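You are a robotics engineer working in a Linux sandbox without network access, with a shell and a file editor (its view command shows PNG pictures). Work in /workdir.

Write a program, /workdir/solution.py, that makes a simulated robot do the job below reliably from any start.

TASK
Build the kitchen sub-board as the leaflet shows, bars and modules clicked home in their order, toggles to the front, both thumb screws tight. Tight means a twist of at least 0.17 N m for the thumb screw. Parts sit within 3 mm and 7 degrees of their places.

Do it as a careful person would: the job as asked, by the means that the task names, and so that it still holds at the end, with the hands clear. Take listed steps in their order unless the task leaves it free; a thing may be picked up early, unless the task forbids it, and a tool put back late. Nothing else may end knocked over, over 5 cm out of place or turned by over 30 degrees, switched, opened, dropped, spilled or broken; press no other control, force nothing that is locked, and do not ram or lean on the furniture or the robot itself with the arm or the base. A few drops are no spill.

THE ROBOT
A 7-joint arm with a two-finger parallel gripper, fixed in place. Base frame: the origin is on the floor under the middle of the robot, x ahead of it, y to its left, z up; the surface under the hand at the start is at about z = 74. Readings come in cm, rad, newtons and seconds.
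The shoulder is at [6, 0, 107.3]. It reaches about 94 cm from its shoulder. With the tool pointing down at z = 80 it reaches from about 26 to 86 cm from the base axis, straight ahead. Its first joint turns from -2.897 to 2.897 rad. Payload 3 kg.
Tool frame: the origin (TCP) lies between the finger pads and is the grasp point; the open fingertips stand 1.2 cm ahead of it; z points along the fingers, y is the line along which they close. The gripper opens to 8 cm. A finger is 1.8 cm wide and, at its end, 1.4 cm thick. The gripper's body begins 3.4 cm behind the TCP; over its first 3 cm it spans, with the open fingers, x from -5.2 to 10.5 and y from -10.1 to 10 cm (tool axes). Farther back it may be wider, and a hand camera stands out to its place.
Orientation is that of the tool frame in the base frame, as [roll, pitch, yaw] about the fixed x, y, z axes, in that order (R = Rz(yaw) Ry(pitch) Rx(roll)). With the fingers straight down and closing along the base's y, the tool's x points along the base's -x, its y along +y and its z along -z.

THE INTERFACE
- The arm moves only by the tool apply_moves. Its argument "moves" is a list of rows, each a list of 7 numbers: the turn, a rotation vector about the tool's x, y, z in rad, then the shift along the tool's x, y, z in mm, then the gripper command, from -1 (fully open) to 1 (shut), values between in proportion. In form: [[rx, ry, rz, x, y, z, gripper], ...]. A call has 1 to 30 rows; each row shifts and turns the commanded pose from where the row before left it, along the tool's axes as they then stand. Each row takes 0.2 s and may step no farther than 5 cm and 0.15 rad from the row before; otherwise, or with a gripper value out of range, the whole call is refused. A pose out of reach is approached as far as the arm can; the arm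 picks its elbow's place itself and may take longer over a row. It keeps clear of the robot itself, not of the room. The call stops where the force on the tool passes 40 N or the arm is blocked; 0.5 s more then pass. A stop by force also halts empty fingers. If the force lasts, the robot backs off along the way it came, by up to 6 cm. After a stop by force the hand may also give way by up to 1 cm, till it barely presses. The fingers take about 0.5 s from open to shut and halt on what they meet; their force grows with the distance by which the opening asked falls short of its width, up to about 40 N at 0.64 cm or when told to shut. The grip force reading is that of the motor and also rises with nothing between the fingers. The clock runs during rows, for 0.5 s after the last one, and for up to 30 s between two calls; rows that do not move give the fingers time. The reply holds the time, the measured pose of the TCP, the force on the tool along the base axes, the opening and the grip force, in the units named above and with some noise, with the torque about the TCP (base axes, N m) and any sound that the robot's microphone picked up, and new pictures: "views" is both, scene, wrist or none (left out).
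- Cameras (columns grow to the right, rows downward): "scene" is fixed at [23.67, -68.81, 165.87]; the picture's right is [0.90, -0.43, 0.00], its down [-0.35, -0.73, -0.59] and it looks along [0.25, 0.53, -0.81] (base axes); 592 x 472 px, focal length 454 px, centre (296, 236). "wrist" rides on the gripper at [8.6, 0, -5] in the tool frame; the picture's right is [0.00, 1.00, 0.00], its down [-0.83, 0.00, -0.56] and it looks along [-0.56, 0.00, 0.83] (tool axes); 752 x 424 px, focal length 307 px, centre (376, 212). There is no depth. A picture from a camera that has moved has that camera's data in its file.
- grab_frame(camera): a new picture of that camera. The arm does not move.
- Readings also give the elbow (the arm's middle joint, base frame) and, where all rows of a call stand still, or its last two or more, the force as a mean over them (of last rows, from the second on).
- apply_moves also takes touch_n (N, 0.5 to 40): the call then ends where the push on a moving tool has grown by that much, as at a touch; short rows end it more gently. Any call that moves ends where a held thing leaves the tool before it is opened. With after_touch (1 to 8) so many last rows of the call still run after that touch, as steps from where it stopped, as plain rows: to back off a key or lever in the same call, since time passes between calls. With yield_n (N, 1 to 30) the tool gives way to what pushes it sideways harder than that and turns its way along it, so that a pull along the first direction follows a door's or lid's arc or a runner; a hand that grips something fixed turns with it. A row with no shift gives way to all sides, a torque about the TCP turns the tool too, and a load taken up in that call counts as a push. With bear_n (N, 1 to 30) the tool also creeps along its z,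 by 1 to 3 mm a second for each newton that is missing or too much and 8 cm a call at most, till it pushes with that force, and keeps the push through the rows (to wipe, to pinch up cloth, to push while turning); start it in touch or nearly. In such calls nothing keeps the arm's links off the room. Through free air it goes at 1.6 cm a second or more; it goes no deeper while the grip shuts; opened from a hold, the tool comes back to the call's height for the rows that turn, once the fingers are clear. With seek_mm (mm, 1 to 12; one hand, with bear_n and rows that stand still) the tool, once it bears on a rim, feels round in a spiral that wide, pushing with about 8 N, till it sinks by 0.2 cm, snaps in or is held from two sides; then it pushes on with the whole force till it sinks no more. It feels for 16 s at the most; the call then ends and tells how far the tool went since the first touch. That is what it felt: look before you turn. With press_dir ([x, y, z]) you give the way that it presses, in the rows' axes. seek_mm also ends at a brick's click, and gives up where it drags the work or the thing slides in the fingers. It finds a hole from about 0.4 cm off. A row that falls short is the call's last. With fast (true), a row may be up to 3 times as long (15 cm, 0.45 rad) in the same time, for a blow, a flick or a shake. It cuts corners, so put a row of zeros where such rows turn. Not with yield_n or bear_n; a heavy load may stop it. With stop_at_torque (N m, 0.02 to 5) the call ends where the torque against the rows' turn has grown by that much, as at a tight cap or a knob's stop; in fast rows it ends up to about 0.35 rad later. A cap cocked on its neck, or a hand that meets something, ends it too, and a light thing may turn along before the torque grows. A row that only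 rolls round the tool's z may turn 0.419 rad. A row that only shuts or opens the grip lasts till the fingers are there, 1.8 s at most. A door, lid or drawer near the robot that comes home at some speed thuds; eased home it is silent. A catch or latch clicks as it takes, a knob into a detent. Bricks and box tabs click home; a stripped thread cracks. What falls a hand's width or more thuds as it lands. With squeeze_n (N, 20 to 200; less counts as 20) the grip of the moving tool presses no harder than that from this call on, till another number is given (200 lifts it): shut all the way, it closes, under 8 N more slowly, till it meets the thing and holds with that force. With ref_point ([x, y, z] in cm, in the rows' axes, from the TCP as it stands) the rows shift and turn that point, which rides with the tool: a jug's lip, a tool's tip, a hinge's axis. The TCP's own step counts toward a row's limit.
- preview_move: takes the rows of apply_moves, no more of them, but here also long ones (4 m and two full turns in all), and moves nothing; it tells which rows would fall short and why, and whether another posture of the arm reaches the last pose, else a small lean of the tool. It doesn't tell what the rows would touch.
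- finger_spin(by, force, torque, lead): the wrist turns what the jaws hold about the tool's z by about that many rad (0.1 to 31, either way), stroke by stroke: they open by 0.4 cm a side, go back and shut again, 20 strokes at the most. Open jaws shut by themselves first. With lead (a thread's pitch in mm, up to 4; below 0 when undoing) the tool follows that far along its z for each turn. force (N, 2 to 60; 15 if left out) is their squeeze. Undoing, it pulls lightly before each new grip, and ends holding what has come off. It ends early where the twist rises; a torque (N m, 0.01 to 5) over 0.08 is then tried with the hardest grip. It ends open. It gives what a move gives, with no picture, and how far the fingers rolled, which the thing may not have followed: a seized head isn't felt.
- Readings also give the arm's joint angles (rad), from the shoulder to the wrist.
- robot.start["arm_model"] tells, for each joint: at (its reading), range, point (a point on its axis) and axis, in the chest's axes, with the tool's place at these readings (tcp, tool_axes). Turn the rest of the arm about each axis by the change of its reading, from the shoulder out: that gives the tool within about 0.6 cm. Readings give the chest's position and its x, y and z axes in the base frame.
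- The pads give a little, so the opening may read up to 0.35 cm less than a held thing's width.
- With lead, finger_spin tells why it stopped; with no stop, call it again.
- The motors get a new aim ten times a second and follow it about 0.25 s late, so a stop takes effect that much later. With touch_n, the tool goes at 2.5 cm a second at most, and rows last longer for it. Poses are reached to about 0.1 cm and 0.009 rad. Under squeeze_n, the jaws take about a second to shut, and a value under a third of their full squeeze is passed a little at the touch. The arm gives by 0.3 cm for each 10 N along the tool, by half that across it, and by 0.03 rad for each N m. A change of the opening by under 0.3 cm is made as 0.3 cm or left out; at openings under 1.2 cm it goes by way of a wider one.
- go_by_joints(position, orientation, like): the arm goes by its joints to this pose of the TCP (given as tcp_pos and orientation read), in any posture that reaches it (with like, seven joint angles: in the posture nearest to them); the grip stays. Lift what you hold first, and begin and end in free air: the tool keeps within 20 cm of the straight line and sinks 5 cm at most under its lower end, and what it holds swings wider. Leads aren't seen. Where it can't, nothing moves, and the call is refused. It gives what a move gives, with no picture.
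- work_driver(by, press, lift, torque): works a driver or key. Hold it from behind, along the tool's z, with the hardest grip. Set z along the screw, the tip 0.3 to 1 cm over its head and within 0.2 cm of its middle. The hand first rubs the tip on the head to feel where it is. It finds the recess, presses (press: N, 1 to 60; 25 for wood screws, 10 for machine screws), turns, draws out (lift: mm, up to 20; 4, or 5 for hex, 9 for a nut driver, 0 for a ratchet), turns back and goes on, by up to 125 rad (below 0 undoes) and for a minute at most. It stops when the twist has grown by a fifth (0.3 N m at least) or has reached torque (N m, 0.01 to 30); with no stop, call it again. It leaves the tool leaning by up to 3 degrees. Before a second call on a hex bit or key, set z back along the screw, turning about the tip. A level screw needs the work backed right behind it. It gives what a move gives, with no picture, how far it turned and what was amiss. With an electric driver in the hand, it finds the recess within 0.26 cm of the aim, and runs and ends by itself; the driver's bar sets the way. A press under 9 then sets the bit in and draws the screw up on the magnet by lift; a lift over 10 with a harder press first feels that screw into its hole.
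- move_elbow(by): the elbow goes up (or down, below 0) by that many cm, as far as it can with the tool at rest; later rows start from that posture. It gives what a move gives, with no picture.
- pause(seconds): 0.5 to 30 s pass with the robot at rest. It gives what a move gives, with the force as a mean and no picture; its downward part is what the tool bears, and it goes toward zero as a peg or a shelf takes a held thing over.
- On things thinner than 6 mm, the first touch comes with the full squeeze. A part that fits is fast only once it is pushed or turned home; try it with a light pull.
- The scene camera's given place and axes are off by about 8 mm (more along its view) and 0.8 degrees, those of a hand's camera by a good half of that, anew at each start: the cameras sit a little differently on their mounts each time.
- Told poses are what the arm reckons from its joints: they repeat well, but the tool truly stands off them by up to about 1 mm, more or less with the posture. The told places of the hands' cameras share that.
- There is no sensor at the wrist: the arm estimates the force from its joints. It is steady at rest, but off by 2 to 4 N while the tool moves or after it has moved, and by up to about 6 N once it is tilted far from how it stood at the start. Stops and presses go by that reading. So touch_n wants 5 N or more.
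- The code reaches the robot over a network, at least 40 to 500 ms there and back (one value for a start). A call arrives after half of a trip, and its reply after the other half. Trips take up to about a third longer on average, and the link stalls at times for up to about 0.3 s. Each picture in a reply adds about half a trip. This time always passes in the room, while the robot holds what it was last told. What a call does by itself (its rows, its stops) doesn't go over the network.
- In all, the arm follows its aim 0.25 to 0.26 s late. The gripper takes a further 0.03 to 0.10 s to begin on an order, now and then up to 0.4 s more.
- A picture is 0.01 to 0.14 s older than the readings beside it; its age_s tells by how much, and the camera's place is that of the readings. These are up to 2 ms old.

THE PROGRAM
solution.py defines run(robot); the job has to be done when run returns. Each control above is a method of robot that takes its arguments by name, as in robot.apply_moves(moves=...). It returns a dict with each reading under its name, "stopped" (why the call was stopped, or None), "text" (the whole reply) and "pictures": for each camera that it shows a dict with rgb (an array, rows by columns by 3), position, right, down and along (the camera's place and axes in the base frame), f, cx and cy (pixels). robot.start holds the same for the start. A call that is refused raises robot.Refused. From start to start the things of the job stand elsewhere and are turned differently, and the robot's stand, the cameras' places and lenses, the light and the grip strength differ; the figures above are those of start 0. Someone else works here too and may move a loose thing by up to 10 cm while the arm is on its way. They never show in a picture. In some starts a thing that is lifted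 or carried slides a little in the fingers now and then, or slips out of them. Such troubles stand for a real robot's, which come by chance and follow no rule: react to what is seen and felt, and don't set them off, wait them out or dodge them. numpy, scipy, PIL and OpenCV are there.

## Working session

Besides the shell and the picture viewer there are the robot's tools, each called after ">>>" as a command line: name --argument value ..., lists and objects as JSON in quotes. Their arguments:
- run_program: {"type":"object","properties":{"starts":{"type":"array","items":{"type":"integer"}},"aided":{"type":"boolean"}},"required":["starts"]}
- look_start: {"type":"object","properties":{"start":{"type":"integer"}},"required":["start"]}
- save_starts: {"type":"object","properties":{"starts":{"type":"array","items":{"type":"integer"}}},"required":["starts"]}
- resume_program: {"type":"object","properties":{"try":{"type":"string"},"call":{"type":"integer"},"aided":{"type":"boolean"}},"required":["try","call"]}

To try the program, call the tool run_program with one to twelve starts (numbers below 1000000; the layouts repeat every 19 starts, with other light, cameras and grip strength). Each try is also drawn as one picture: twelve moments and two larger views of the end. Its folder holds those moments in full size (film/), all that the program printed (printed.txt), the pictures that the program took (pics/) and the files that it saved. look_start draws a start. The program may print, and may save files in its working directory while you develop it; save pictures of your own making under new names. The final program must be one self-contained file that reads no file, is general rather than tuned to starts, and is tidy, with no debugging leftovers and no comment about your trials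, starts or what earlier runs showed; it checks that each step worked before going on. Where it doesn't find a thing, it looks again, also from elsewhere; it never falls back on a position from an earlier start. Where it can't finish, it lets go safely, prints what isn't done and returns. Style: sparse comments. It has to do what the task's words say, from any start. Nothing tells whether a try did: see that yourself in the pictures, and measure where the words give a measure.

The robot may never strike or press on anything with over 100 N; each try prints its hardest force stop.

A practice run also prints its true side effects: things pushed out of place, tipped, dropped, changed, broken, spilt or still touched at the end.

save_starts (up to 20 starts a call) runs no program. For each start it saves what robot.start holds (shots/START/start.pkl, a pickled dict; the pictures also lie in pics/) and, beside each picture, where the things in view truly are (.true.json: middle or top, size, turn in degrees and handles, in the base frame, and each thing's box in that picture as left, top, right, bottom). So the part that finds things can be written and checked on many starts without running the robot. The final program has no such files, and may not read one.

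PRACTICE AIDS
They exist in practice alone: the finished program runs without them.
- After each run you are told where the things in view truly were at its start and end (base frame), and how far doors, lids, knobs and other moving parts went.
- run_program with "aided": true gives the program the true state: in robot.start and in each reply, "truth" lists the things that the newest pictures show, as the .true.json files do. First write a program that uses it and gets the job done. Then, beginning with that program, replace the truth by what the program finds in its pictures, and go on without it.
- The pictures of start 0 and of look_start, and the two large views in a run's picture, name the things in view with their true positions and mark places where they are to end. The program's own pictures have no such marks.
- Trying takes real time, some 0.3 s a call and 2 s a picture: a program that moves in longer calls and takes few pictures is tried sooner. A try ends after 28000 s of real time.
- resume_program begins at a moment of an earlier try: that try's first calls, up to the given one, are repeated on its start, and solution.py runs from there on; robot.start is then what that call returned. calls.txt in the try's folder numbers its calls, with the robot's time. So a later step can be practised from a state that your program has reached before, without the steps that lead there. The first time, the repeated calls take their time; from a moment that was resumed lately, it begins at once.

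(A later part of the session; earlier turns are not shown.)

```bash
cd /workdir/dev; cat g_job.py
```

```text
# ---------------------------------------------------------------- knowing the bench

# Where the camera looks in the case's frame (x, y), from which side and how steeply (degrees), and from how far.
HIGH_VIEWS = [(0, 3, 90, 75), (20, 0, 90, 75), (38, 0, 90, 75), (27, 0, 160, 60), (0, 5, 160, 55), (-24, 5, 160, 55),
              (-44, 5, 160, 62), (-42, 2, 90, 75), (-22, 2, 90, 75), (-38, 5, 30, 80), (-24, 5, 20, 58),
              (0, 5, 20, 55), (27, 0, 20, 62), (-26, -5, -70, 65)]
AFIELD = [(0, 0), (-28, 0), (28, 0), (-48, 5), (-15, -18), (15, -18), (-15, 22), (15, 22), (-40, 22), (45, 10)]
CLOSE_VIEWS = [(0, -1, 90, 60, 22), (-3, -3, 170, 55, 24), (0, -3, 90, 85, 26), (3, -3, 10, 55, 24),
               (0, -2, 90, 42, 30)]
SURE = 0.42


class Bench:
    """The arm, what is known of the things around it, and the ways to get about and look."""

    def __init__(self, robot):
        self.arm = Arm(robot)
        self.things = []
        self.planner = Planner(self.arm.model, self.things)
        self.case = self.held = self.hold = self.move = None
        self.cruise = CRUISE
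        self.hints = collections.defaultdict(list)

    def scene(self, *apart):
        return [thing.body for thing in self.things if thing not in apart]

    def loose(self, *kinds):
        return [thing for thing in self.things if thing.kind in (kinds or LOOSE) and not thing.fitted]

    def missing(self, kind):
        return kind.count - sum(thing.kind is kind for thing in self.things)

    def move_case(self, change):
        for thing in self.things:
            if thing.fitted:
                thing.T = squared(change @ thing.T)

    # ------------------------------------------------------------ getting about

    def load(self):
        """The hand and what it holds."""
        bodies = [(finger_shape(max(self.arm.width, self.arm.asked)), np.eye(4))] + PALM
        return Blocks(bodies + ([(self.held.shape, self.hold)] if self.held else []))

    def headroom(self, T):
        """How high the hand keeps at a pose. A firmly held thing goes just high enough to clear what is near."""
        if not self.held or self.move.rough or any(map(self.missing, LOOSE)):
            return self.cruise
        frame, blocks = inv(self.case.T), self.planner.obstacles(self.held, *self.loose(LEAFLET))
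        (centre,), _, (extent,) = self.load().placed(frame @ T)
        (others,), _, (spans,) = blocks.placed(frame)
        apart = np.maximum(np.abs(centre[:, None] - others) - extent[:, None] - spans, 0)
        slope = np.maximum(np.linalg.norm(apart[..., :2], axis=2) - 3, 0)
        bottoms = (centre - extent)[:, 2:]
        tops = (others + spans)[:, 2] - slope - (bottoms - bottoms.min())
        return min(tops.max(initial=0.7) + 2.3, self.cruise)

    def raised(self, T, height=0.0):
        return shifted(T, Z * max(0.0, max(height, self.headroom(T)) - self.load().heights(T).min()))

    def route(self, stops, height):
        """Poses that lead by the joints from over here to over the last stop; None if that way is not free."""
        model = self.arm.model
        here, stops = self.raised(self.arm.aim, height), [self.raised(T, height) for T in stops]
        q, ease = model.postures(stops)
        if ease.min() < 0.03:
            return None
        q = joint_path(np.vstack([model.solve([here], [self.arm.q])[0], q]))
        path = [here] + [self.raised(T, height) for T in model.forward(q)[0][:-1]] + stops[-1:]
        room = self.load().gaps(path, self.planner.obstacles(self.held), 4).min(1)
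        forearm = self.planner.forearm_room(q)
        free = room.min() > np.clip(0.6 * room[[0, -1]].min(), 0.1, 1.9) and forearm.min() > min(1, forearm[0] - 0.5)
        return path if free else None

    def way(self, goal):
        middle = between(self.arm.aim, goal, 0.5)
        inward = unit((self.arm.model.shoulder - middle[:3, 3]) * (1, 1, 0))
        routes = (self.route([shifted(middle, via * inward)] * (via > 0) + [goal], height)
                  for height, via in [(0, 0), *itertools.product((CRUISE, 14, 18, 23, 29), (0, 8, 16))])
        return next((path for path in routes if path), None)

    def cross(self, goal):
        """Goes up, across and down to a pose; False if the arm falls short."""
        arm, path = self.arm, self.way(goal)
        if not path:
            raise Trouble('there is no free way')
        if self.held: note('  carry', np.round(self.load().heights(path).min(1), 1)[::max(1, len(path) // 14)])  # dev
        for leg in (path[:1], path[1:], [goal]):
            if any(np.abs(T - arm.aim).max() > 0.01 for T in leg) and not arm.follow(leg) and arm.stopped:
                raise Trouble('the arm was stopped on its way')
            arm.lift_elbow(8 if self.held else 3)
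            if not arm.at(leg[-1], 8, 0.6):
                note('  far short', *arm.error(leg[-1]), arm.q)  # dev
                return False
        if not arm.at(goal, 0.3, 0.025):
            note('  short', *arm.error(goal), arm.q, arm.model.postures(goal)[1], 'out of reach' in arm.reply['text'])  # dev
            arm.lift_elbow(1)
            arm.aim = arm.T
            arm.follow([goal], touch_n=15)
        return arm.at(goal, 1.5, 0.1)

    def unwind(self):
        """Swings the arm up from the shoulder, and there rolls a flipped wrist back by way of a wide bend."""
        arm, model = self.arm, self.arm.model
        here = np.clip(arm.q, model.limits[:, 0] + 0.1, model.limits[:, 1] - 0.1)
        for swing in (0.35, 0.5, 0.7):
            up = here - swing * np.eye(7)[1]
            q = joint_path([here, up, [*up[:5], 0.9, up[6]], [*up[:4], 0, 0.9, up[6]]])
            path = model.forward(q)[0]
            room = self.load().gaps(path, self.planner.obstacles(self.held), 6).min(1)
            if room[:5].min() > 0.5 and room[5:].min() > 5 and self.load().heights(path[5:]).min() > CRUISE:
                arm.follow(list(path))
                break
        note('  unwound', swing, arm.T[:3, 3], arm.q)  # dev

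    def travel(self, goal):
        for attempt in range(3):
            if attempt == 2 or (attempt == 1 and abs(self.arm.q[4]) > 2.2):
                self.unwind()
            if self.cross(goal):
                return
        raise Trouble('the arm fell short')

    # ------------------------------------------------------------ looking round

    def within_reach(self, T):
        for _ in range(12):
            if self.arm.model.postures(T)[1][0] > 0.12:
                return T
            outward = (T[:3, 3] - self.arm.model.shoulder) * (1, 1, 0)
            T = shifted(T, unit(outward) * (2 if np.linalg.norm(outward) < 50 else -2))
        return None

    def glance(self, point, azimuth, elevation, distance, height=CRUISE + 1):
        """A picture of a point from that side, from farther off if need be, in a list; empty if there is no room."""
        for extra in (0, 6, 14):
            T = self.within_reach(self.raised(aim_camera(point, distance + extra, azimuth, elevation), height))
            if T is not None and self.load().gaps(T, self.planner.obstacles(), 3).min() > 2.9 and self.way(T):
                self.travel(T)
                return [self.arm.look()]
        return []

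    def tour(self, stations, skew=0):
        views = []
        for x, y, side, steep, *distance in stations:
            side, steep = heading(self.case.T[:, 0]) + np.radians(side + 15 * skew), np.radians(steep)
            if distance:
                views += self.glance(carry(self.case.T, (x, y, 2)), side, steep, distance[0])
            else:
                views += self.glance(carry(self.case.T, (x, y, 0)), side, steep, 38 / np.sin(steep), 30.3)
        return views

    def circle(self, point):
        """Pictures of a spot from all round."""
        outward, views = heading(point - self.arm.model.shoulder), []
        for side, steep in ((-125, 62), (-65, 56), (0, 62), (0, 84), (65, 56), (125, 62)):
            views += self.glance(point, outward + np.radians(side), np.radians(steep), 28)
        return views

    def find_case(self, skew):
        """Finds the case roughly: at first in the scene picture, else from high above the table."""
        arm = self.arm
        arm.follow([self.raised(arm.aim, 32)])
        views = [] if skew else [View(arm.robot.start['pictures']['scene'], np.eye(4))]
        for azimuth in np.array([0, 0.7, 1.4, 0.35, -0.7, -1.4, -0.35]) * skew if skew else ():
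            arm.follow([self.raised(aim_camera(rot(Z * azimuth) @ (62, 0, TABLE), 48, azimuth, 1.1), 32)])
            views.append(arm.look())
        guesses = Plan(views, pose((35, 10, TABLE)), (70, 85), 0.4).guesses(CASE, np.eye(4), 1)
        if not guesses:
            raise Trouble('the case is not in sight')
        T = guesses[0][1]
        self.case = Thing(CASE, refine(CASE.shape, T, views_of(views, T[:3, 3], 1), reaches=(5, 3, 2))[0])
        self.case.fitted = True
        self.things.append(self.case)

    def survey(self, skew):
        """Finds the case, the leaflet and the parts, and the hand camera's true place on the way."""
        arm = self.arm
        self.find_case(skew)
        case, high = self.case, self.tour(HIGH_VIEWS, skew)
        far = views_of(high, case.T[:3, 3], 5)
        guesses = Plan(far, case.T, (22, 18), 0.3).guesses(CASE, np.eye(4), 1)
        case.T = calibrate(guesses[0][1] if guesses else case.T, far, arm.mount, (10, 7, 4, 2))[0]
        leaflet, support = find_leaflet(case.T, high)
        if support < 0.4:
            raise Trouble('the leaflet is not in sight')
        self.things.append(Thing(LEAFLET, leaflet))
        close = self.tour(CLOSE_VIEWS, skew)
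        case.T = calibrate(case.T, far + close, arm.mount, (5, 3, 1.5))[0]
        align_pads(high, arm.mount)
        case.T, support = calibrate(case.T, far + close, arm.mount, (3, 1.5), 1e-4)
        note('case', support, case.T[:3, 3], arm.mount[:3, 3], len(high), len(close))  # dev
        if support < 0.45:
            raise Trouble('the case could not be measured')
        for view in high + close:
            view.hide_fingers(0.15)
        plan = self.whole_plan(high + close)
        self.planner.spots = plan.spots()
        self.look_for(plan)
        self.find_block(plan.views)
        note('found', len(self.things), np.array([t.merit for t in self.things]))  # dev

    def whole_plan(self, views):
        return Plan(views, self.case.T @ pose((-5, 3, 0)), (70, 36), 0.2)

    def look_for(self, plan):
        """Looks for the missing parts on the table."""
        off = ~ndimage.binary_dilation(plan.table(), iterations=8)
        for kind in filter(self.missing, LOOSE):
            for merit, T in search(kind, plan, self.scene(), self.missing(kind), off):
                self.add(kind, T, merit, plan.views)

    def find_block(self, views):
        screws = [t for t in self.loose(SCREW) if len(views_of(views, t.middle, 3)) == 3]
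        T, merit = block_under([t.T for t in screws if t.shape.lowest(t.T) > TABLE + 0.4], views, self.scene())
        for screw in screws:
            if T is None or merit < 0.3:
                merit, T = search_anyhow(BLOCK, views_of(views, screw.middle, 6), self.scene(), screw.middle, 16)
        if T is not None and merit >= 0.3:
            self.add(BLOCK, T, merit, views)

    def add(self, kind, T, merit, views):
        if kind.alike is not None:
            T = facing(kind, T, views, self.scene())[0]
        self.things.append(Thing(kind, T, merit))
        if len(views) < 10 or kind is BLOCK: note('add', kind.name, merit, self.things[-1].middle, T[2, :3])  # dev

    def forget(self, thing):
        """Drops a thing from what is known, and keeps its pose as a hint for the next search."""
        self.things.remove(thing)
        self.hints[thing.kind].append(thing.T)
        thing.fitted = False

    def review(self, views, point=None):
        """Checks the loose things around a point (or all) against the pictures, and looks for the missing ones there.
        Gives the finds that are too doubtful to be taken for true."""
        for thing in self.loose(*LOOSE, BLOCK):
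            close = point is None or np.linalg.norm(thing.middle - point) < 16 + thing.shape.radius / 2
            if close and len(views_of(views, thing.middle, 3)) == 3:
                merit, T = appraise(thing.kind, thing.T, views, self.scene(thing))
                if merit > max(0.27, 0.7 * thing.merit):
                    thing.T = T
                else:
                    note('doubt', thing.kind.name, merit, thing.merit)  # dev
                    self.forget(thing)
        known = list(self.things)
        plan = self.whole_plan(views) if point is None else Plan(views, pose((*point[:2], TABLE)), (26, 26), 0.2)
        self.look_for(plan)
        doubtful = [thing for thing in self.loose() if thing not in known and thing.merit < 0.55]
        self.things[:] = [thing for thing in self.things if thing not in doubtful]
        for kind in LOOSE if point is not None else ():
            for _ in range(self.missing(kind)):
                starts = self.hints[kind][-3:] + [thing.T for thing in doubtful if thing.kind is kind]
                merit, T = search_anyhow(kind, views, self.scene(), point, starts=starts)
                if merit > SURE:
                    self.add(kind, T, merit, views)
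                elif merit > 0.28:
                    doubtful.append(Thing(kind, T, merit))
        if self.missing(BLOCK):
            self.find_block(views)
        spots = self.planner.spots[:, :2]
        return [thing for thing in doubtful if np.linalg.norm(spots - thing.middle[:2], axis=1).min() < 3]

    def take_stock(self, point):
        """Finds out how things lie around a point, and looks farther afield while any are missing."""
        def remoteness(spot):
            return np.linalg.norm(spot - point)

        spots = [np.array([*point[:2], TABLE + 2]), None]
        spots += sorted((carry(self.case.T, (x, y, 2)) for x, y in AFIELD), key=remoteness)
        # What is unaccounted for may stand on top of other things.
        self.cruise, doubtful, followed = CRUISE + 7.5, [], []
        while spots:
            spot = spots.pop(0)
            views = self.tour(HIGH_VIEWS) if spot is None else self.circle(spot)
            stock_dump(self, views, point if spot is None else spot)  # dev
            doubtful += self.review(views, spot) if len(views) > 2 else []
            if not any(map(self.missing, LOOSE)):
                break
            followed += [spot] * (spot is not None)
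            leads = [thing for thing in doubtful if self.missing(thing.kind) and thing.merit > 0.36
                     and all(np.linalg.norm(thing.middle - other) > 9 for other in followed)]
            spots[:0] = [max(leads, key=lambda thing: thing.merit).middle] if leads else []
        for thing in sorted(doubtful, key=lambda thing: -thing.merit):
            tried = sum(near(thing.kind, thing.T, T, 1.5, 0.5) for T in self.hints[thing.kind])
            if self.missing(thing.kind) and tried < 2 and not overlaps(*thing.body, [t.body for t in self.loose()]):
                note('add doubtful', thing.kind.name, thing.merit, thing.middle)  # dev
                self.things.append(thing)
        self.cruise = CRUISE

    def inspect(self):
        """Checks from several sides that all fitted parts are still in their places."""
        views = self.tour(CLOSE_VIEWS)
        stock_dump(self, views, self.case.middle)  # dev
        for thing in [t for t in self.things if t.fitted and t is not self.case]:
            others = self.scene(thing)
            merit, T = appraise(thing.kind, thing.T, views, others, SNUG)
            note('  inspect', thing.kind.name, merit, 10 * (inv(thing.T) @ T)[:3, 3])  # dev
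            if merit < FITS[thing.kind].merit or not near(thing.kind, T, thing.T, 0.28, 0.1):
                better, T = search_anyhow(thing.kind, views, others, thing.middle, 12, [thing.T])
                if merit < 0.06 or (better > merit + 0.15 and not near(thing.kind, T, thing.T, 0.28, 0.1)):
                    self.forget(thing)
                    self.take_stock(thing.middle)
                    return False
        return True
```

```bash
cd /workdir/dev; cat t41.py; cat t42.py
```

```text
from t9 import *
from types import SimpleNamespace as NS
def bench(s):
    P, case = world(s); b = Bench.__new__(Bench); b.planner, b.things, b.case = P, P.things, P.things[0]; b.case.fitted = True
    b.held = b.hold = b.move = None; b.cruise = CRUISE; b.arm = NS(model=P.model, width=8, asked=8); b.missing = lambda k: 0
    return b, P, case
def risk(b, P, tree, m, goal):
    b.held, b.hold, b.move = m.thing, inv(m.grip), m; b.arm.width = b.arm.asked = m.width
    b.arm.aim = m.source @ m.grip; b.arm.q = P.model.postures(b.arm.aim)[0][0]
    path = b.way(b.raised(goal @ m.grip)); b.held = None
    if not path: return np.nan, 0, 0, 0
    Ts = [T @ b.hold for T in path]; pts = np.array([carry(T, m.thing.shape.middle) for T in Ts]); h = np.array([m.thing.shape.lowest(T) - TABLE for T in Ts])
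    d, k = tree.query(pts[:, :2]); e = np.where(d > 1.9, 0, P.spots[k, 2])
    f = 0.35 * np.exp(-e / (0.4 * h + 1.2))
    w = np.exp(-np.arange(len(f)) / 18); r = 0.35 * f[0] * 0.6 + 0.65 * (f * w).sum() / w.sum()
    return r, e[0], e.min(), e[-1]
def run1(s, lying, rng):
    b, P, case = bench(s); tree = KDTree(P.spots[:, :2]); rows = []
    for n, (kind, place) in enumerate((x.kind, x.place) for x in leaflet_steps()):
        goal = case @ place
        thing = min((x for x in P.things if x.kind is kind and not x.fitted), key=lambda x: (x.T[2, 2] < 0.9, np.linalg.norm(x.middle - goal[:3, 3])))
        if lying and rng.random() < lying and kind not in (COVER, SCREW):
            for _ in range(30):
                rests = rests_of(kind); p = thing.middle + rng.normal(0, 3, 3)
                T = flat(p[0], p[1], 0, rng.uniform(0, 6.3)) @ rests[rng.integers(len(rests))].T
                dd, kk = tree.query(p[:2])
                if Blocks([(kind.shape, T)]).gaps(np.eye(4), P.obstacles(thing), 1).min() > 0.2 and dd < 1.9 and P.spots[kk, 2] > 5: thing.T = T; break
        for k in range(6):
            m = P.direct(thing, goal) or P.aside(thing)
            if not m: rows.append((s, kind.name, 'NONE', k, 0, 0, 0, 0)); break
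            g = goal if m.final else P.resting_place(m, inv(m.grip))
            rows.append((s, m.thing.kind.name, 'final' if m.final else 'aside', k, *risk(b, P, tree, m, g)))
            m.thing.T = g
            if m.final: break
            P.used[m.thing.kind].append(m.thing.middle)
        thing.T = goal; thing.fitted = True
    return rows
if __name__ == '__main__':
    t = time.time(); rows = []
    for s in map(int, sys.argv[3:]): rows += run1(s, float(sys.argv[2]), np.random.default_rng(s))
    pickle.dump(rows, open('/tmp/risk_%s.pkl' % sys.argv[1], 'wb')); print('%.0fs' % (time.time() - t))
import pickle,sys,glob,numpy as np
for tag in sys.argv[1:]:
    rows=[r for f in glob.glob('/tmp/risk_%s[ab].pkl'%tag) for r in pickle.load(open(f,'rb'))]
    ok=[r for r in rows if r[2]!='NONE' and np.isfinite(r[4])]; R=np.array([r[3:] for r in ok],float); aside=np.array([r[2]=='aside' for r in ok]); first=R[:,0]==0
    print(tag,'moves',len(rows),'none',sum(r[2]=='NONE' for r in rows),'noway',sum(not np.isfinite(r[4]) for r in rows),'sum risk %.2f'%R[:,1].sum(),'first %d %.2f'%(first.sum(),R[first,1].sum()),'later %d %.2f'%((~first).sum(),R[~first,1].sum()))
    print('   set-down edge pct',np.percentile(R[aside,4],[5,25,50,75]).round(1),' dip below ends',np.percentile(np.minimum(R[:,2],R[:,4])-R[:,3],[75,90,97,100]).round(1))
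    if len(sys.argv)==2:
        for r in sorted(ok,key=lambda r:-r[4])[:14]: print('  ',r[:4],np.round(r[4:],3))
```

```bash
cd /workdir/dev; sed -n 1,110p f_plan.py
```

```text
# ---------------------------------------------------------------- choosing grips

CRUISE, RELEASE, SKIM = 10.8, 0.5, 0.12
LIFT = pose(Z) - np.eye(4)
DOWN = rot(X * np.pi)
Grips = collections.namedtuple('Grips', 'poses costs width')


def clear_grips(shape, poses, costs, width):
    """Of these tool poses in a shape's frame, those at which only the pads will touch it."""
    free = hand_blocks(width + 1.2, width + 0.4).gaps(poses, Blocks([(shape, np.eye(4))]), 0.3).min(1) > 0.15
    return Grips(np.array(poses)[free], np.array(costs)[free], width)


def pinch_grips(shape, pinch):
    """The tool poses that lay both pads flat on a pinch."""
    lo, hi = np.sort(np.reshape(pinch[:6], (3, 2)), axis=1).T
    across, small = np.eye(3)[pinch[6]], shape.radius < 2.5
    width = float((hi - lo) @ across)
    face = np.prod(hi - lo) / width
    spots = np.array(list(itertools.product(*[
        [(a + b) / 2] if k else np.linspace(a - 0.9, b + 0.9, 21 if small or b - a < 1.5 else 15)
        for a, b, k in zip(lo, hi, across)])))
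    pad = np.array(list(itertools.product(np.linspace(-0.84, 0.84, 17), [0], np.linspace(-0.68, 1.13, 17))))
    poses, costs = [], []
    for quarter, turn, side in itertools.product(range(4), (0, 15, 30, 35, 45, 55, 60, 75), (-1, 1)):
        ahead = rot(across * np.radians(90 * quarter + turn)) @ np.roll(across, 1)
        R = np.c_[np.cross(side * across, ahead), side * across, ahead]
        points = spots[:, None] + pad @ R.T
        touching = ((points > lo) & (points < hi)).all(2)
        area = 3.5 * touching.mean(1)
        centre = touching @ pad / np.maximum(touching.sum(1), 1)[:, None]
        lever = np.linalg.norm(np.cross(spots + centre @ R.T - shape.middle, across), axis=1)
        cost = 2.5 * np.exp(-area / min(1, face / 2)) + 0.1 * lever + 0.1 * (turn % 15 > 0)
        cost += 0.4 * np.abs(centre[:, 0]) + 0.1 * np.abs(centre[:, 2] - 0.2)
        for k in np.flatnonzero(area > min(0.25 if small else 0.6, 0.35 * face)):
            poses.append(pose(spots[k], R)), costs.append(cost[k])
    return clear_grips(shape, poses, costs, width)


@functools.lru_cache(None)
def grips_of(kind):
    return [pinch_grips(kind.shape, pinch) for pinch in kind.pinches]


def level_heading(T):
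    return heading(T[:, np.abs(T[2, :3] * (0.3, 1, 1)).argmin()])


def rough_grips(thing):
    """Holds with level jaws across any part of a thing, also with the very tips; it may turn as they shut."""
    shape, cell, far = thing.shape, 0.12, 3000
    steps = np.arange(-shape.radius - 1.3, shape.radius + 1.3, cell)
    x, z = np.meshgrid(steps, steps, indexing='ij')
    columns, rows = np.indices(x.shape) % 3 == 0
    found = collections.defaultdict(list)
    turns = level_heading(thing.T) + np.arange(12) * np.pi / 12
    for turn, lean in itertools.product(() if thing.kind is COVER else turns, 0.3 * np.arange(-3, 4)):
        R = thing.T[:3, :3].T @ rot(Z * turn) @ rot(Y * lean) @ DOWN
        aside = np.c_[x.ravel(), 0 * x.ravel(), z.ravel() + 0.22] @ R.T / far
        sides = [far - shape.cast(shape.middle + far * y, aside - y)[0] for y in (R[:, 1], -R[:, 1])]
        sides = np.maximum(sides, -99).reshape(2, *x.shape)
        cover = ndimage.uniform_filter((sides[0] > -99) * 1.0, 15)
        sides = ndimage.maximum_filter(sides, (1, 15, 15))
        width = sides.sum(0) + 0.05
        slope = (width - ndimage.minimum_filter(width, 3)) / cell
        taper = np.minimum(width - ndimage.minimum_filter(width, 7), 0.7)
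        cost = 2 * (1 - cover) + 3 * np.exp(-cover / 0.12) + 2 * taper + slope + 0.2 * np.abs(x)
        cost += 2 * (1 - np.abs(R[:, 1]).max()) + np.maximum(width - 6.5, 0)
        fair = (cover > 0.06) & (width > 0.7) & (width < 7.65) & (slope < 1.2)
        fair &= (columns | (cover < 0.15)) & (rows | (cover < 0.45))
        spots = shape.middle + np.dstack([x, (sides[0] - sides[1]) / 2, z])[fair] @ R.T
        for spot, price, span in zip(spots, cost[fair], np.ceil(width[fair] / 0.15) * 0.15):
            found[span] += [(pose(spot, R * (side, side, 1)), price) for side in (1, -1)]
    return [clear_grips(shape, *zip(*options), width) for width, options in found.items()]


def tilts(poses):
    return np.arccos(np.clip(-poses[:, 2, 2], -1, 1))


def table_room(poses, width):
    heights = hand_blocks(width + 1.2).heights(poses)
    return np.minimum(heights[:, :6].min(1, initial=9), heights[:, 6:].min(1, initial=9) - 0.3)


def table_cost(poses, width, least=SKIM):
    """The cost of these tool poses over a bare table."""
    cost = np.full(len(poses), np.inf)
    fair = np.flatnonzero((tilts(poses) < 1.1) & (np.abs(poses[:, 2, 1]) < 0.72))
    room = table_room(poses[fair], width)
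    lean = 0.5 * tilts(poses[fair]) ** 2 + 2 * np.abs(poses[fair, 2, 1])
    cost[fair] = np.where(room > least, lean + 2 * np.maximum(0.35 - room, 0) + 8 * np.maximum(SKIM - room, 0), np.inf)
    return cost


def landing_cost(poses, width):
    """The same for setting down, where a thing may be let go a hair above the table."""
    return table_cost(poses, width, -0.2)


class Rest:
    """A way to rest on the table: how often a thing must then be set down anew until it stands upright,
    and a few grips (tool poses and widths) that lead on."""

    def __init__(self, T):
        self.T, self.steps, self.onward = shifted(T, Z * TABLE), 0 if T[2, 2] > 0.99 else 9, []
```

```bash
cd /workdir/dev; sed -n 110,436p f_plan.py
```

```text
    def choose_onward(self, kind, prices):
        options = {}
        for S, (g, price) in itertools.product(kind.same, zip(grips_of(kind), prices)):
            cost = g.costs + table_cost(self.T @ S @ g.poses, g.width) + price
            for j in np.flatnonzero(np.isfinite(cost)):
                T = self.T @ S @ g.poses[j]
                key = tuple(np.round(T[:3, :3].ravel(), 1))
                if cost[j] < options.get(key, (np.inf,))[0]:
                    options[key] = cost[j], shifted(T, -Z * TABLE), g.width
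        self.onward = [option[1:] for option in sorted(options.values(), key=lambda o: o[0])[:4]]


@functools.lru_cache(None)
def rests_of(kind):
    rests = [Rest(T) for T in kind.rests()]
    landings = {rest: [landing_cost(rest.T @ g.poses, g.width) for g in grips_of(kind)] for rest in rests}
    for rest in (rest for rest in rests if rest.steps == 0):
        fitting = [np.where((tilts(g.poses) < FITS[kind].lean) & (np.abs(g.poses[:, 1, 1]) > 0.9)
                            & (g.width > 1 or kind is not SCREW), 3 * tilts(g.poses), np.inf) for g in grips_of(kind)]
        if kind is SCREW:
            landings[rest] = fitting
        else:
            rest.choose_onward(kind, fitting)
    for steps in range(3):
        goals = [rest for rest in rests if rest.steps == steps]
        for rest in (rest for rest in rests if goals and rest.steps == 9):
            rest.choose_onward(kind, [np.min(costs, 0) for costs in zip(*map(landings.get, goals))])
            rest.steps = steps + 1 if rest.onward else 9
    # A screw stands only in a hole.
    return [rest for rest in rests if rest.steps < 9 and not (kind is SCREW and rest.steps == 0)]


class Move:
    """Take the thing, which lies at `source`, by the tool pose `grip` in its frame."""

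    def __init__(self, thing, source, grip, width, opening):
        self.thing, self.source, self.grip, self.width, self.opening = thing, source, grip, width, opening
        self.final, self.rough, self.blockers, self.shun = False, False, [], None


class Planner:
    def __init__(self, model, things):
        self.model, self.things = model, things
        self.spots, self.failed, self.dragged, self.used = np.zeros((0, 3)), [], [], collections.defaultdict(list)

    def obstacles(self, *apart):
        rest = [thing for thing in self.things if thing not in apart]
        return Blocks([thing.body for thing in rest], rest)

    def gaps(self, poses, opening, width, blocks):
        """The gaps to all blocks while the hand comes straight down to each pose and shuts."""
        hand, gaps = hand_blocks(opening, width), np.inf
        for height in (0, 1.5, 4, 8):
            gaps = np.minimum(gaps, hand.gaps(poses + height * LIFT, blocks, 0.8))
        return gaps

    def passes(self, poses, opening, body):
        """Whether the open hand can go straight up from each pose without brushing what it held."""
        hand, own = hand_blocks(opening), Blocks([body])
        heights = (0, 0.4, 0.8, 1.2, 1.6, 2.2, 3, 4)
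        return np.all([hand.gaps(poses + height * LIFT, own, 0.3).min(1) > 0.1 for height in heights], 0)

    def forearm_room(self, q):
        """The gap that the forearm keeps at these joint angles."""
        limbs = self.model.limbs(q)
        room = self.obstacles().distances(limbs.reshape(-1, 3)).reshape(len(q), -1).min(1)
        return np.minimum(room, limbs[..., 2].min(1) - TABLE - 5) - 7

    def reach_cost(self, poses):
        """Joints near their limits cost more, and so does a wrist that is straight or rolled far, since it may flip."""
        q, ease = self.model.postures(poses)
        roll, bend = np.abs(q[:, 4]), q[:, 5]
        cost = 2 * np.maximum(0.35 - ease, 0) + 3 * np.maximum(0.25 - bend, 0) + 2 * np.maximum(roll - 1.1, 0)
        cost[(ease < 0.08) | (roll > 2.15) | (bend < -0.4) | (self.forearm_room(q) < 1)] = np.inf
        fair = np.flatnonzero(np.isfinite(cost))
        if len(fair):
            cost[fair[self.model.solve(poses[fair] + CRUISE * LIFT, q[fair], 20)[1] < 0.04]] = np.inf
        return cost

    def repeat_cost(self, poses):
        """Tool poses like those that have failed cost more, and are barred after the second time."""
        count = sum((np.linalg.norm((poses - T)[:, :3, 3], axis=1) < 0.8) & (np.abs(poses[:, :3, 1] @ T[:3, 1]) > 0.9)
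                    for T in self.failed)
        return np.where(count > 1, np.inf, count)

    def ranked(self, thing, price, rough):
        """Batches of the ways to take a thing, cheapest first; `price` adds what the grips cost later on."""
        batches = []
        ways = ([np.eye(4)], rough_grips(thing)) if rough else (thing.kind.same, grips_of(thing.kind))
        for S, grips in itertools.product(*ways):
            source = thing.T @ S
            poses = source @ grips.poses
            cost = grips.costs + table_cost(poses, grips.width) + self.repeat_cost(poses)
            ids = np.flatnonzero(np.isfinite(cost))
            if len(ids):
                cost = cost[ids] + price(grips.poses[ids], grips.width)
                order = np.argsort(cost)[:np.isfinite(cost).sum()]
                batches += [(cost[k], source, grips.poses[ids[k]], grips.width)
                            for k in np.array_split(order, len(order) // 150 + 1) if len(k)]
        return sorted(batches, key=lambda batch: batch[0][0])

    def best(self, thing, price, fits=None, blocked=False, rough=False):
        """The cheapest way to take a thing. With `blocked`, loose things may be in the way at a cost."""
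        blocks, least, best = self.obstacles(thing), np.inf, None
        loose = np.array([blocked and not o.fitted and o.kind in LOOSE[:-1] for o in blocks.owners])
        for cost, source, grips, width in self.ranked(thing, price, rough):
            if cost[0] >= least:
                break
            if fits:
                cost = cost + fits(grips, width)
            for margin, extra in ((1.2, 0.0), (0.7, 0.6), (2.4, 0.8)):
                ids = np.flatnonzero(cost + extra < least)
                if not len(ids):
                    continue
                poses, opening = source @ grips[ids], min(width + margin, 8)
                gaps = self.gaps(poses, opening, width, blocks)
                room = gaps[:, ~loose].min(1) * self.passes(poses, opening, thing.body)
                room *= table_room(poses, opening - 1.2) > SKIM
                hits = [{blocks.owners[j] for j in np.flatnonzero(loose & (row < 0.3))} for row in gaps]
                total = cost[ids] + extra + np.maximum(0.7 - room, 0) * 1.5
                total[room <= (0.06 if rough else 0.15)] = np.inf
                total += [sum(2 + o.shape.radius / 4 for o in hit) for hit in hits]
                fair = np.flatnonzero(total < least)
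                if len(fair):
                    total = total[fair] + self.reach_cost(poses[fair])
                    if total.min() < least:
                        least, k = total.min(), fair[total.argmin()]
                        best = Move(thing, source, grips[ids[k]], width, opening)
                        best.blockers, best.rough = sorted(hits[k], key=self.things.index), rough
        return best

    def fit_cost(self, thing, poses, width):
        """The cost of these tool poses for letting go of a thing at its place."""
        room = self.gaps(poses, width + RELEASE, width, self.obstacles(thing)).min(1)
        cost = np.where(room > 0, 3 * np.maximum(0.3 - room, 0), np.inf)
        if np.isfinite(cost).any():
            cost[room > 0] += self.reach_cost(poses[room > 0])
        return cost

    def direct(self, thing, goal):
        """A move that brings a thing to its place in one go, with the camera over the free end of the rail."""
        def price(grips, _):
            poses = goal @ grips
            side = 0.2 * (1 - poses[:, :3, 0] @ goal[:3, 0]) * (thing.shape.high[1] > 2)
            firm = np.linalg.norm(grips[:, :3, 3] - thing.shape.middle, axis=1) < (1.4 if thing.kind is GROMMET else 99)
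            return np.where(firm & (tilts(poses) < FITS[thing.kind].lean), tilts(poses) + side, np.inf)

        move = self.best(thing, price, lambda grips, width: self.fit_cost(thing, goal @ grips, width))
        if move:
            move.final = True
        return move

    def rest_costs(self, kind, grips, width):
        return np.array([landing_cost(rest.T @ grips, width) + 10 * rest.steps for rest in rests_of(kind)])

    def free_spots(self, thing, shun):
        blocks = self.obstacles(thing)
        tops = blocks.centre[:, 2] + blocks.placed(np.eye(4))[2][0, :, 2] - TABLE
        spots, edge = self.spots[:, :2], self.spots[:, 2]
        points = np.c_[spots, np.full(len(spots), TABLE)]
        apart = np.minimum(blocks.distances(points + Z), blocks.distances(points + 3 * Z)) - thing.shape.radius
        crowd = (np.maximum(np.clip(2.5 * tops, 5, 13) - apart, 0)).max(1)
        radius = np.linalg.norm(spots - self.model.shoulder[:2], axis=1)
        cost = 0.4 * crowd + 0.1 * np.maximum(np.abs(radius - 56) - 10, 0) + 0.3 * np.maximum(16 - edge, 0)
        cost += 0.03 * np.linalg.norm(points - thing.middle, axis=1)
        cost += sum(np.linalg.norm(spots - point[:2], axis=1) < 8 for point in self.used[thing.kind])
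        if shun is not None:
            cost += 0.3 * np.maximum(22 - np.linalg.norm(points - shun, axis=1), 0)
        cost[(apart.min(1) < 1) | (edge < thing.shape.radius + 3)] = np.inf
        best = np.argsort(cost)[:min(40, np.isfinite(cost).sum())]
        return points[best], cost[best]

    def resting_place(self, move, hold):
        """Where to set a thing down, as nearly upright as the hold allows and handy for the next grip."""
        thing, grip = move.thing, inv(hold)
        points, spot_costs = self.free_spots(thing, move.shun)
        if not len(points):
            return None
        frames = np.array([flat(*point, turn) for point in points for turn in np.arange(16) * np.pi / 8])
        blocks, costs = self.obstacles(thing), self.rest_costs(thing.kind, grip[None], move.width)[:, 0]
        rests = [] if move.rough else [rests_of(thing.kind)[k] for k in np.argsort(costs)[:np.isfinite(costs).sum()]]

        def hand_cost(poses, width):
            room = self.gaps(poses, width + 1.2, width, blocks).min(1)
            return np.where(room > 0.2, 3 * (0.8 - room) + self.reach_cost(poses), np.inf)

        for rest in rests + [Rest(thing.kind.resting(move.source[2, :3]))]:
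            goals = frames @ shifted(rest.T, Z * (max(0, SKIM - table_room(rest.T @ grip, move.width)[0]) - TABLE))
            poses = goals @ grip
            outward = poses[:, :2, 3] - self.model.shoulder[:2]
            outward /= np.linalg.norm(outward, axis=1)[:, None]
            cost = np.repeat(spot_costs, 16) + hand_cost(poses, move.width)
            cost += ((0.3 * poses[:, :2, 0] - 0.5 * poses[:, :2, 2]) * outward).sum(1)
            fair = np.argsort(cost)[:min(200, np.isfinite(cost).sum())]
            if len(fair):
                onward = np.minimum([hand_cost(frames[fair] @ T, w) for T, w in rest.onward] or [0 * fair], 6)
                return goals[fair[(cost[fair] + onward.min(0) + 0.3 * onward.mean(0)).argmin()]]
        return None

    def any_grip(self, thing, blocked=False, rough=False):
        def price(grips, width):
            return 0 if rough else np.minimum(self.rest_costs(thing.kind, grips, width).min(0), 40)

        return self.best(thing, price, blocked=blocked, rough=rough)

    def aside(self, thing):
        """A move that takes a thing to set it down elsewhere, or first whatever is in the way of that."""
        shun = None
        for _ in range(4):
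            move = self.any_grip(thing) or self.any_grip(thing, True) or self.any_grip(thing, True, True)
            if not move:
                break
            if not move.blockers:
                move.shun = shun
                return move if self.resting_place(move, inv(move.grip)) is not None else None
            shun, thing = thing.middle, move.blockers[0]
        return None

    def touches(self, thing):
        """Tool poses that set the shut fingertips on top of a thing, and their costs."""
        cell = max(0.3, thing.shape.radius / 14)
        steps = np.arange(-thing.shape.radius - 1, thing.shape.radius + 1, cell)
        spots = np.stack(np.meshgrid(steps, steps), 2)
        eye = thing.middle + 3000 * Z
        rays = np.c_[spots.reshape(-1, 2) / 3000, -np.ones(len(steps) ** 2)]
        top = eye[2] - thing.shape.cast(carry(inv(thing.T), eye), rays @ thing.T[:3, :3])[0].reshape(len(steps), -1)
        highest = ndimage.maximum_filter(top, 2 * int(1.2 / cell) + 1)
        level = ndimage.maximum_filter(top, 3) > highest - 0.25
        outward = unit((thing.middle - self.model.shoulder) * (1, 1, 0))
        poses, costs = [], []
        for (i, j), turn, lean in itertools.product(np.argwhere(level), np.arange(12) * np.pi / 6, (0, 0.3)):
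            R = rot(np.cross(outward, Z) * lean) @ rot(Z * turn) @ DOWN
            poses.append(pose(np.r_[thing.middle[:2] + spots[i, j], highest[i, j] + 0.8 * lean] - 1.2 * R[:, 2], R))
            costs.append(np.linalg.norm(spots[i, j]) / thing.shape.radius + lean + (top[i, j] < highest[i, j] - 0.25))
        poses = np.array(poses)
        costs = costs + self.repeat_cost(poses)
        costs[hand_blocks(0).gaps(poses - 0.2 * LIFT, self.obstacles(thing), 0.2).min(1) < 0.1] = np.inf
        if np.isfinite(costs).any():
            costs[np.isfinite(costs)] += self.reach_cost(poses[np.isfinite(costs)])
        return poses[np.isfinite(costs)], costs[np.isfinite(costs)]

    def slides(self, thing, T, lift):
        """Where a thing can be slid to from `T`, over whatever is lower than `lift`: each shift with its first
        straight leg, the simplest first."""
        blocks, own = self.obstacles(thing), Blocks([(thing.shape, T)])
        tight = min(own.gaps(pose(lift * Z), blocks, 0.1).min(), 0) - 0.05
        lengths = np.r_[np.arange(0.2, 4, 0.2), np.arange(4, 18.1, 0.4)]
        stops = (5, 10, 16, 24, 34, 99) if lift < 1 else (16, 24, 34, 99)
        table, queue, seen = KDTree(self.spots[:, :2]), [(0.0, (0.0, 0.0, 0.0), ())], set()
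        while queue:
            cost, by, first = heapq.heappop(queue)
            cell = tuple(np.round(np.divide(by, 0.6)))
            if cell in seen:
                continue
            seen.add(cell)
            if first:
                yield np.array(by), np.array(first)
            for turn in heading(self.things[0].T[:, 0]) + np.arange(12) * np.pi / 6:
                ends = by + lengths[:, None] * rot(Z * turn)[:, 0]
                edge = self.spots[table.query((thing.middle + ends)[:, :2])[1], 2]
                room = own.gaps([pose(end + lift * Z) for end in ends], blocks, 0.1).min(1)
                free = np.cumprod((room > tight) & (edge >= min(6, edge[0]))).sum()
                for k in {min(k, free - 1) for k in stops} if free > stops[0] / 2 else ():
                    heapq.heappush(queue, (cost + 4 + 0.3 * lengths[k], tuple(ends[k]), first or tuple(ends[k])))

    def pushes(self, thing, ahead):
        """Tool poses that set the shut fingertips low behind a thing, and their costs."""
        hand, own, levels = hand_blocks(0), Blocks([thing.body]), carry(thing.T, thing.shape.corners)[:, 2]
        poses, costs = [], []
        heights = np.linspace(levels.min() + 0.25, min(levels.max() - 0.4, levels.min() + 2.5), 5)
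        for quarter, aside, height in itertools.product(range(4), 0.4 * np.arange(-2, 3), heights):
            point = thing.middle - ahead * (thing.shape.radius + 2) + aside * np.cross(Z, ahead)
            poses.append(pose((*point[:2], height + 1.2), rot(Z * (heading(ahead) + quarter * np.pi / 2)) @ DOWN))
            costs.append(abs(aside) + 0.5 * (height - heights[0]) + 0.2 * (quarter % 2))
        poses = np.array(poses)
        for _ in range(10):
            poses[:, :3, 3] += np.outer(hand.gaps(poses, own, 2).min(1) - 0.3, ahead)
        free = (self.gaps(poses, 0, 0, self.obstacles(thing)).min(1) > 0.12) & self.passes(poses, 0, thing.body)
        costs = np.where(free, costs + self.reach_cost(poses), np.inf)
        return poses[np.isfinite(costs)], costs[np.isfinite(costs)]

    def drag(self, thing):
        """For a thing that cannot be gripped: a tool pose behind it or on it, the shift that slides it towards
        a place where it can be, and whether the fingertips bear on it."""
        blocks, middle = self.obstacles(thing), thing.middle
        tops, top_costs = self.touches(thing)
        grips = [(source @ grips[::len(grips) // 60 + 1], width) for rough in (False, True)
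                 for _, source, grips, width in self.ranked(thing, lambda *_: 0, rough)]

        def clear_way(poses, costs, leg):
            tools = poses[np.argsort(costs)[:400]]
            for share in np.linspace(1, 0, int(np.linalg.norm(leg) / 1.5) + 2, endpoint=False):
                if len(tools):
                    tools = tools[hand_blocks(0).gaps(pose(leg * share) @ tools, blocks, 0.2).min(1) > 0.1]
            return tools[:1]

        @functools.lru_cache(None)
        def handling(*leg):
            ahead, leg = unit(leg), np.array(leg)
            off = np.abs(np.cross(tops[:, :3, 3] - middle, ahead)[:, 2])
            ways = [(T, leg + 0.5 * ahead, False) for T in clear_way(*self.pushes(thing, ahead), leg + 0.3 * ahead)]
            # Under the fingertips a thing lags behind, so they go farther where there is room.
            shifts = [leg + extra * ahead for extra in (min(np.linalg.norm(leg), 2) + 0.5, 0.5, 0)]
            drags = ((T, by, True) for by in shifts for T in clear_way(tops, top_costs + off / 2, by))
            ways += itertools.islice(drags, 1)
            tried = sum(np.linalg.norm(middle - start) < 0.6 and ahead @ unit(by) > 0.8 for start, by in self.dragged)
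            return ways[tried] if tried < len(ways) else None

        def handy(change):
            tools = np.concatenate([np.zeros((0, 4, 4))] + [
                (change @ T)[hand_blocks(min(width + 0.7, 8), width).gaps(change @ T, blocks, 0.3).min(1) > 0.12]
                for T, width in grips])
            return len(tools) > 1 and np.isfinite(self.reach_cost(tools[::len(tools) // 200 + 1])).sum() > 1

        # A thing that is slid against a wall of the case turns square to it.
        skew = wrap(4 * (heading(self.things[0].T[:, 0]) - level_heading(thing.T))) / 4
        for lift, turn in [(0.25, 0)] + [(0.25, skew)] * bool(0.02 < abs(skew) < 0.35) + [(1.3, 0), (7, 0)]:
            square = turned(np.eye(4), Z * turn, middle)
            slides = [s for s in itertools.islice(self.slides(thing, square @ thing.T, lift), 150) if handling(*s[1])]
            for by, leg in sorted(slides, key=lambda s: handling(*s[1])[2] or (s[0] != s[1]).any()):
                if handy(shifted(square, by + (lift - 0.25) * Z)):
                    self.dragged.append((middle, leg))
                    note('  slide', lift, turn, by @ self.things[0].T[:3, :3], leg @ self.things[0].T[:3, :3], handling(*leg)[2])  # dev
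                    return handling(*leg)
        self.dragged.clear()
        return None
```

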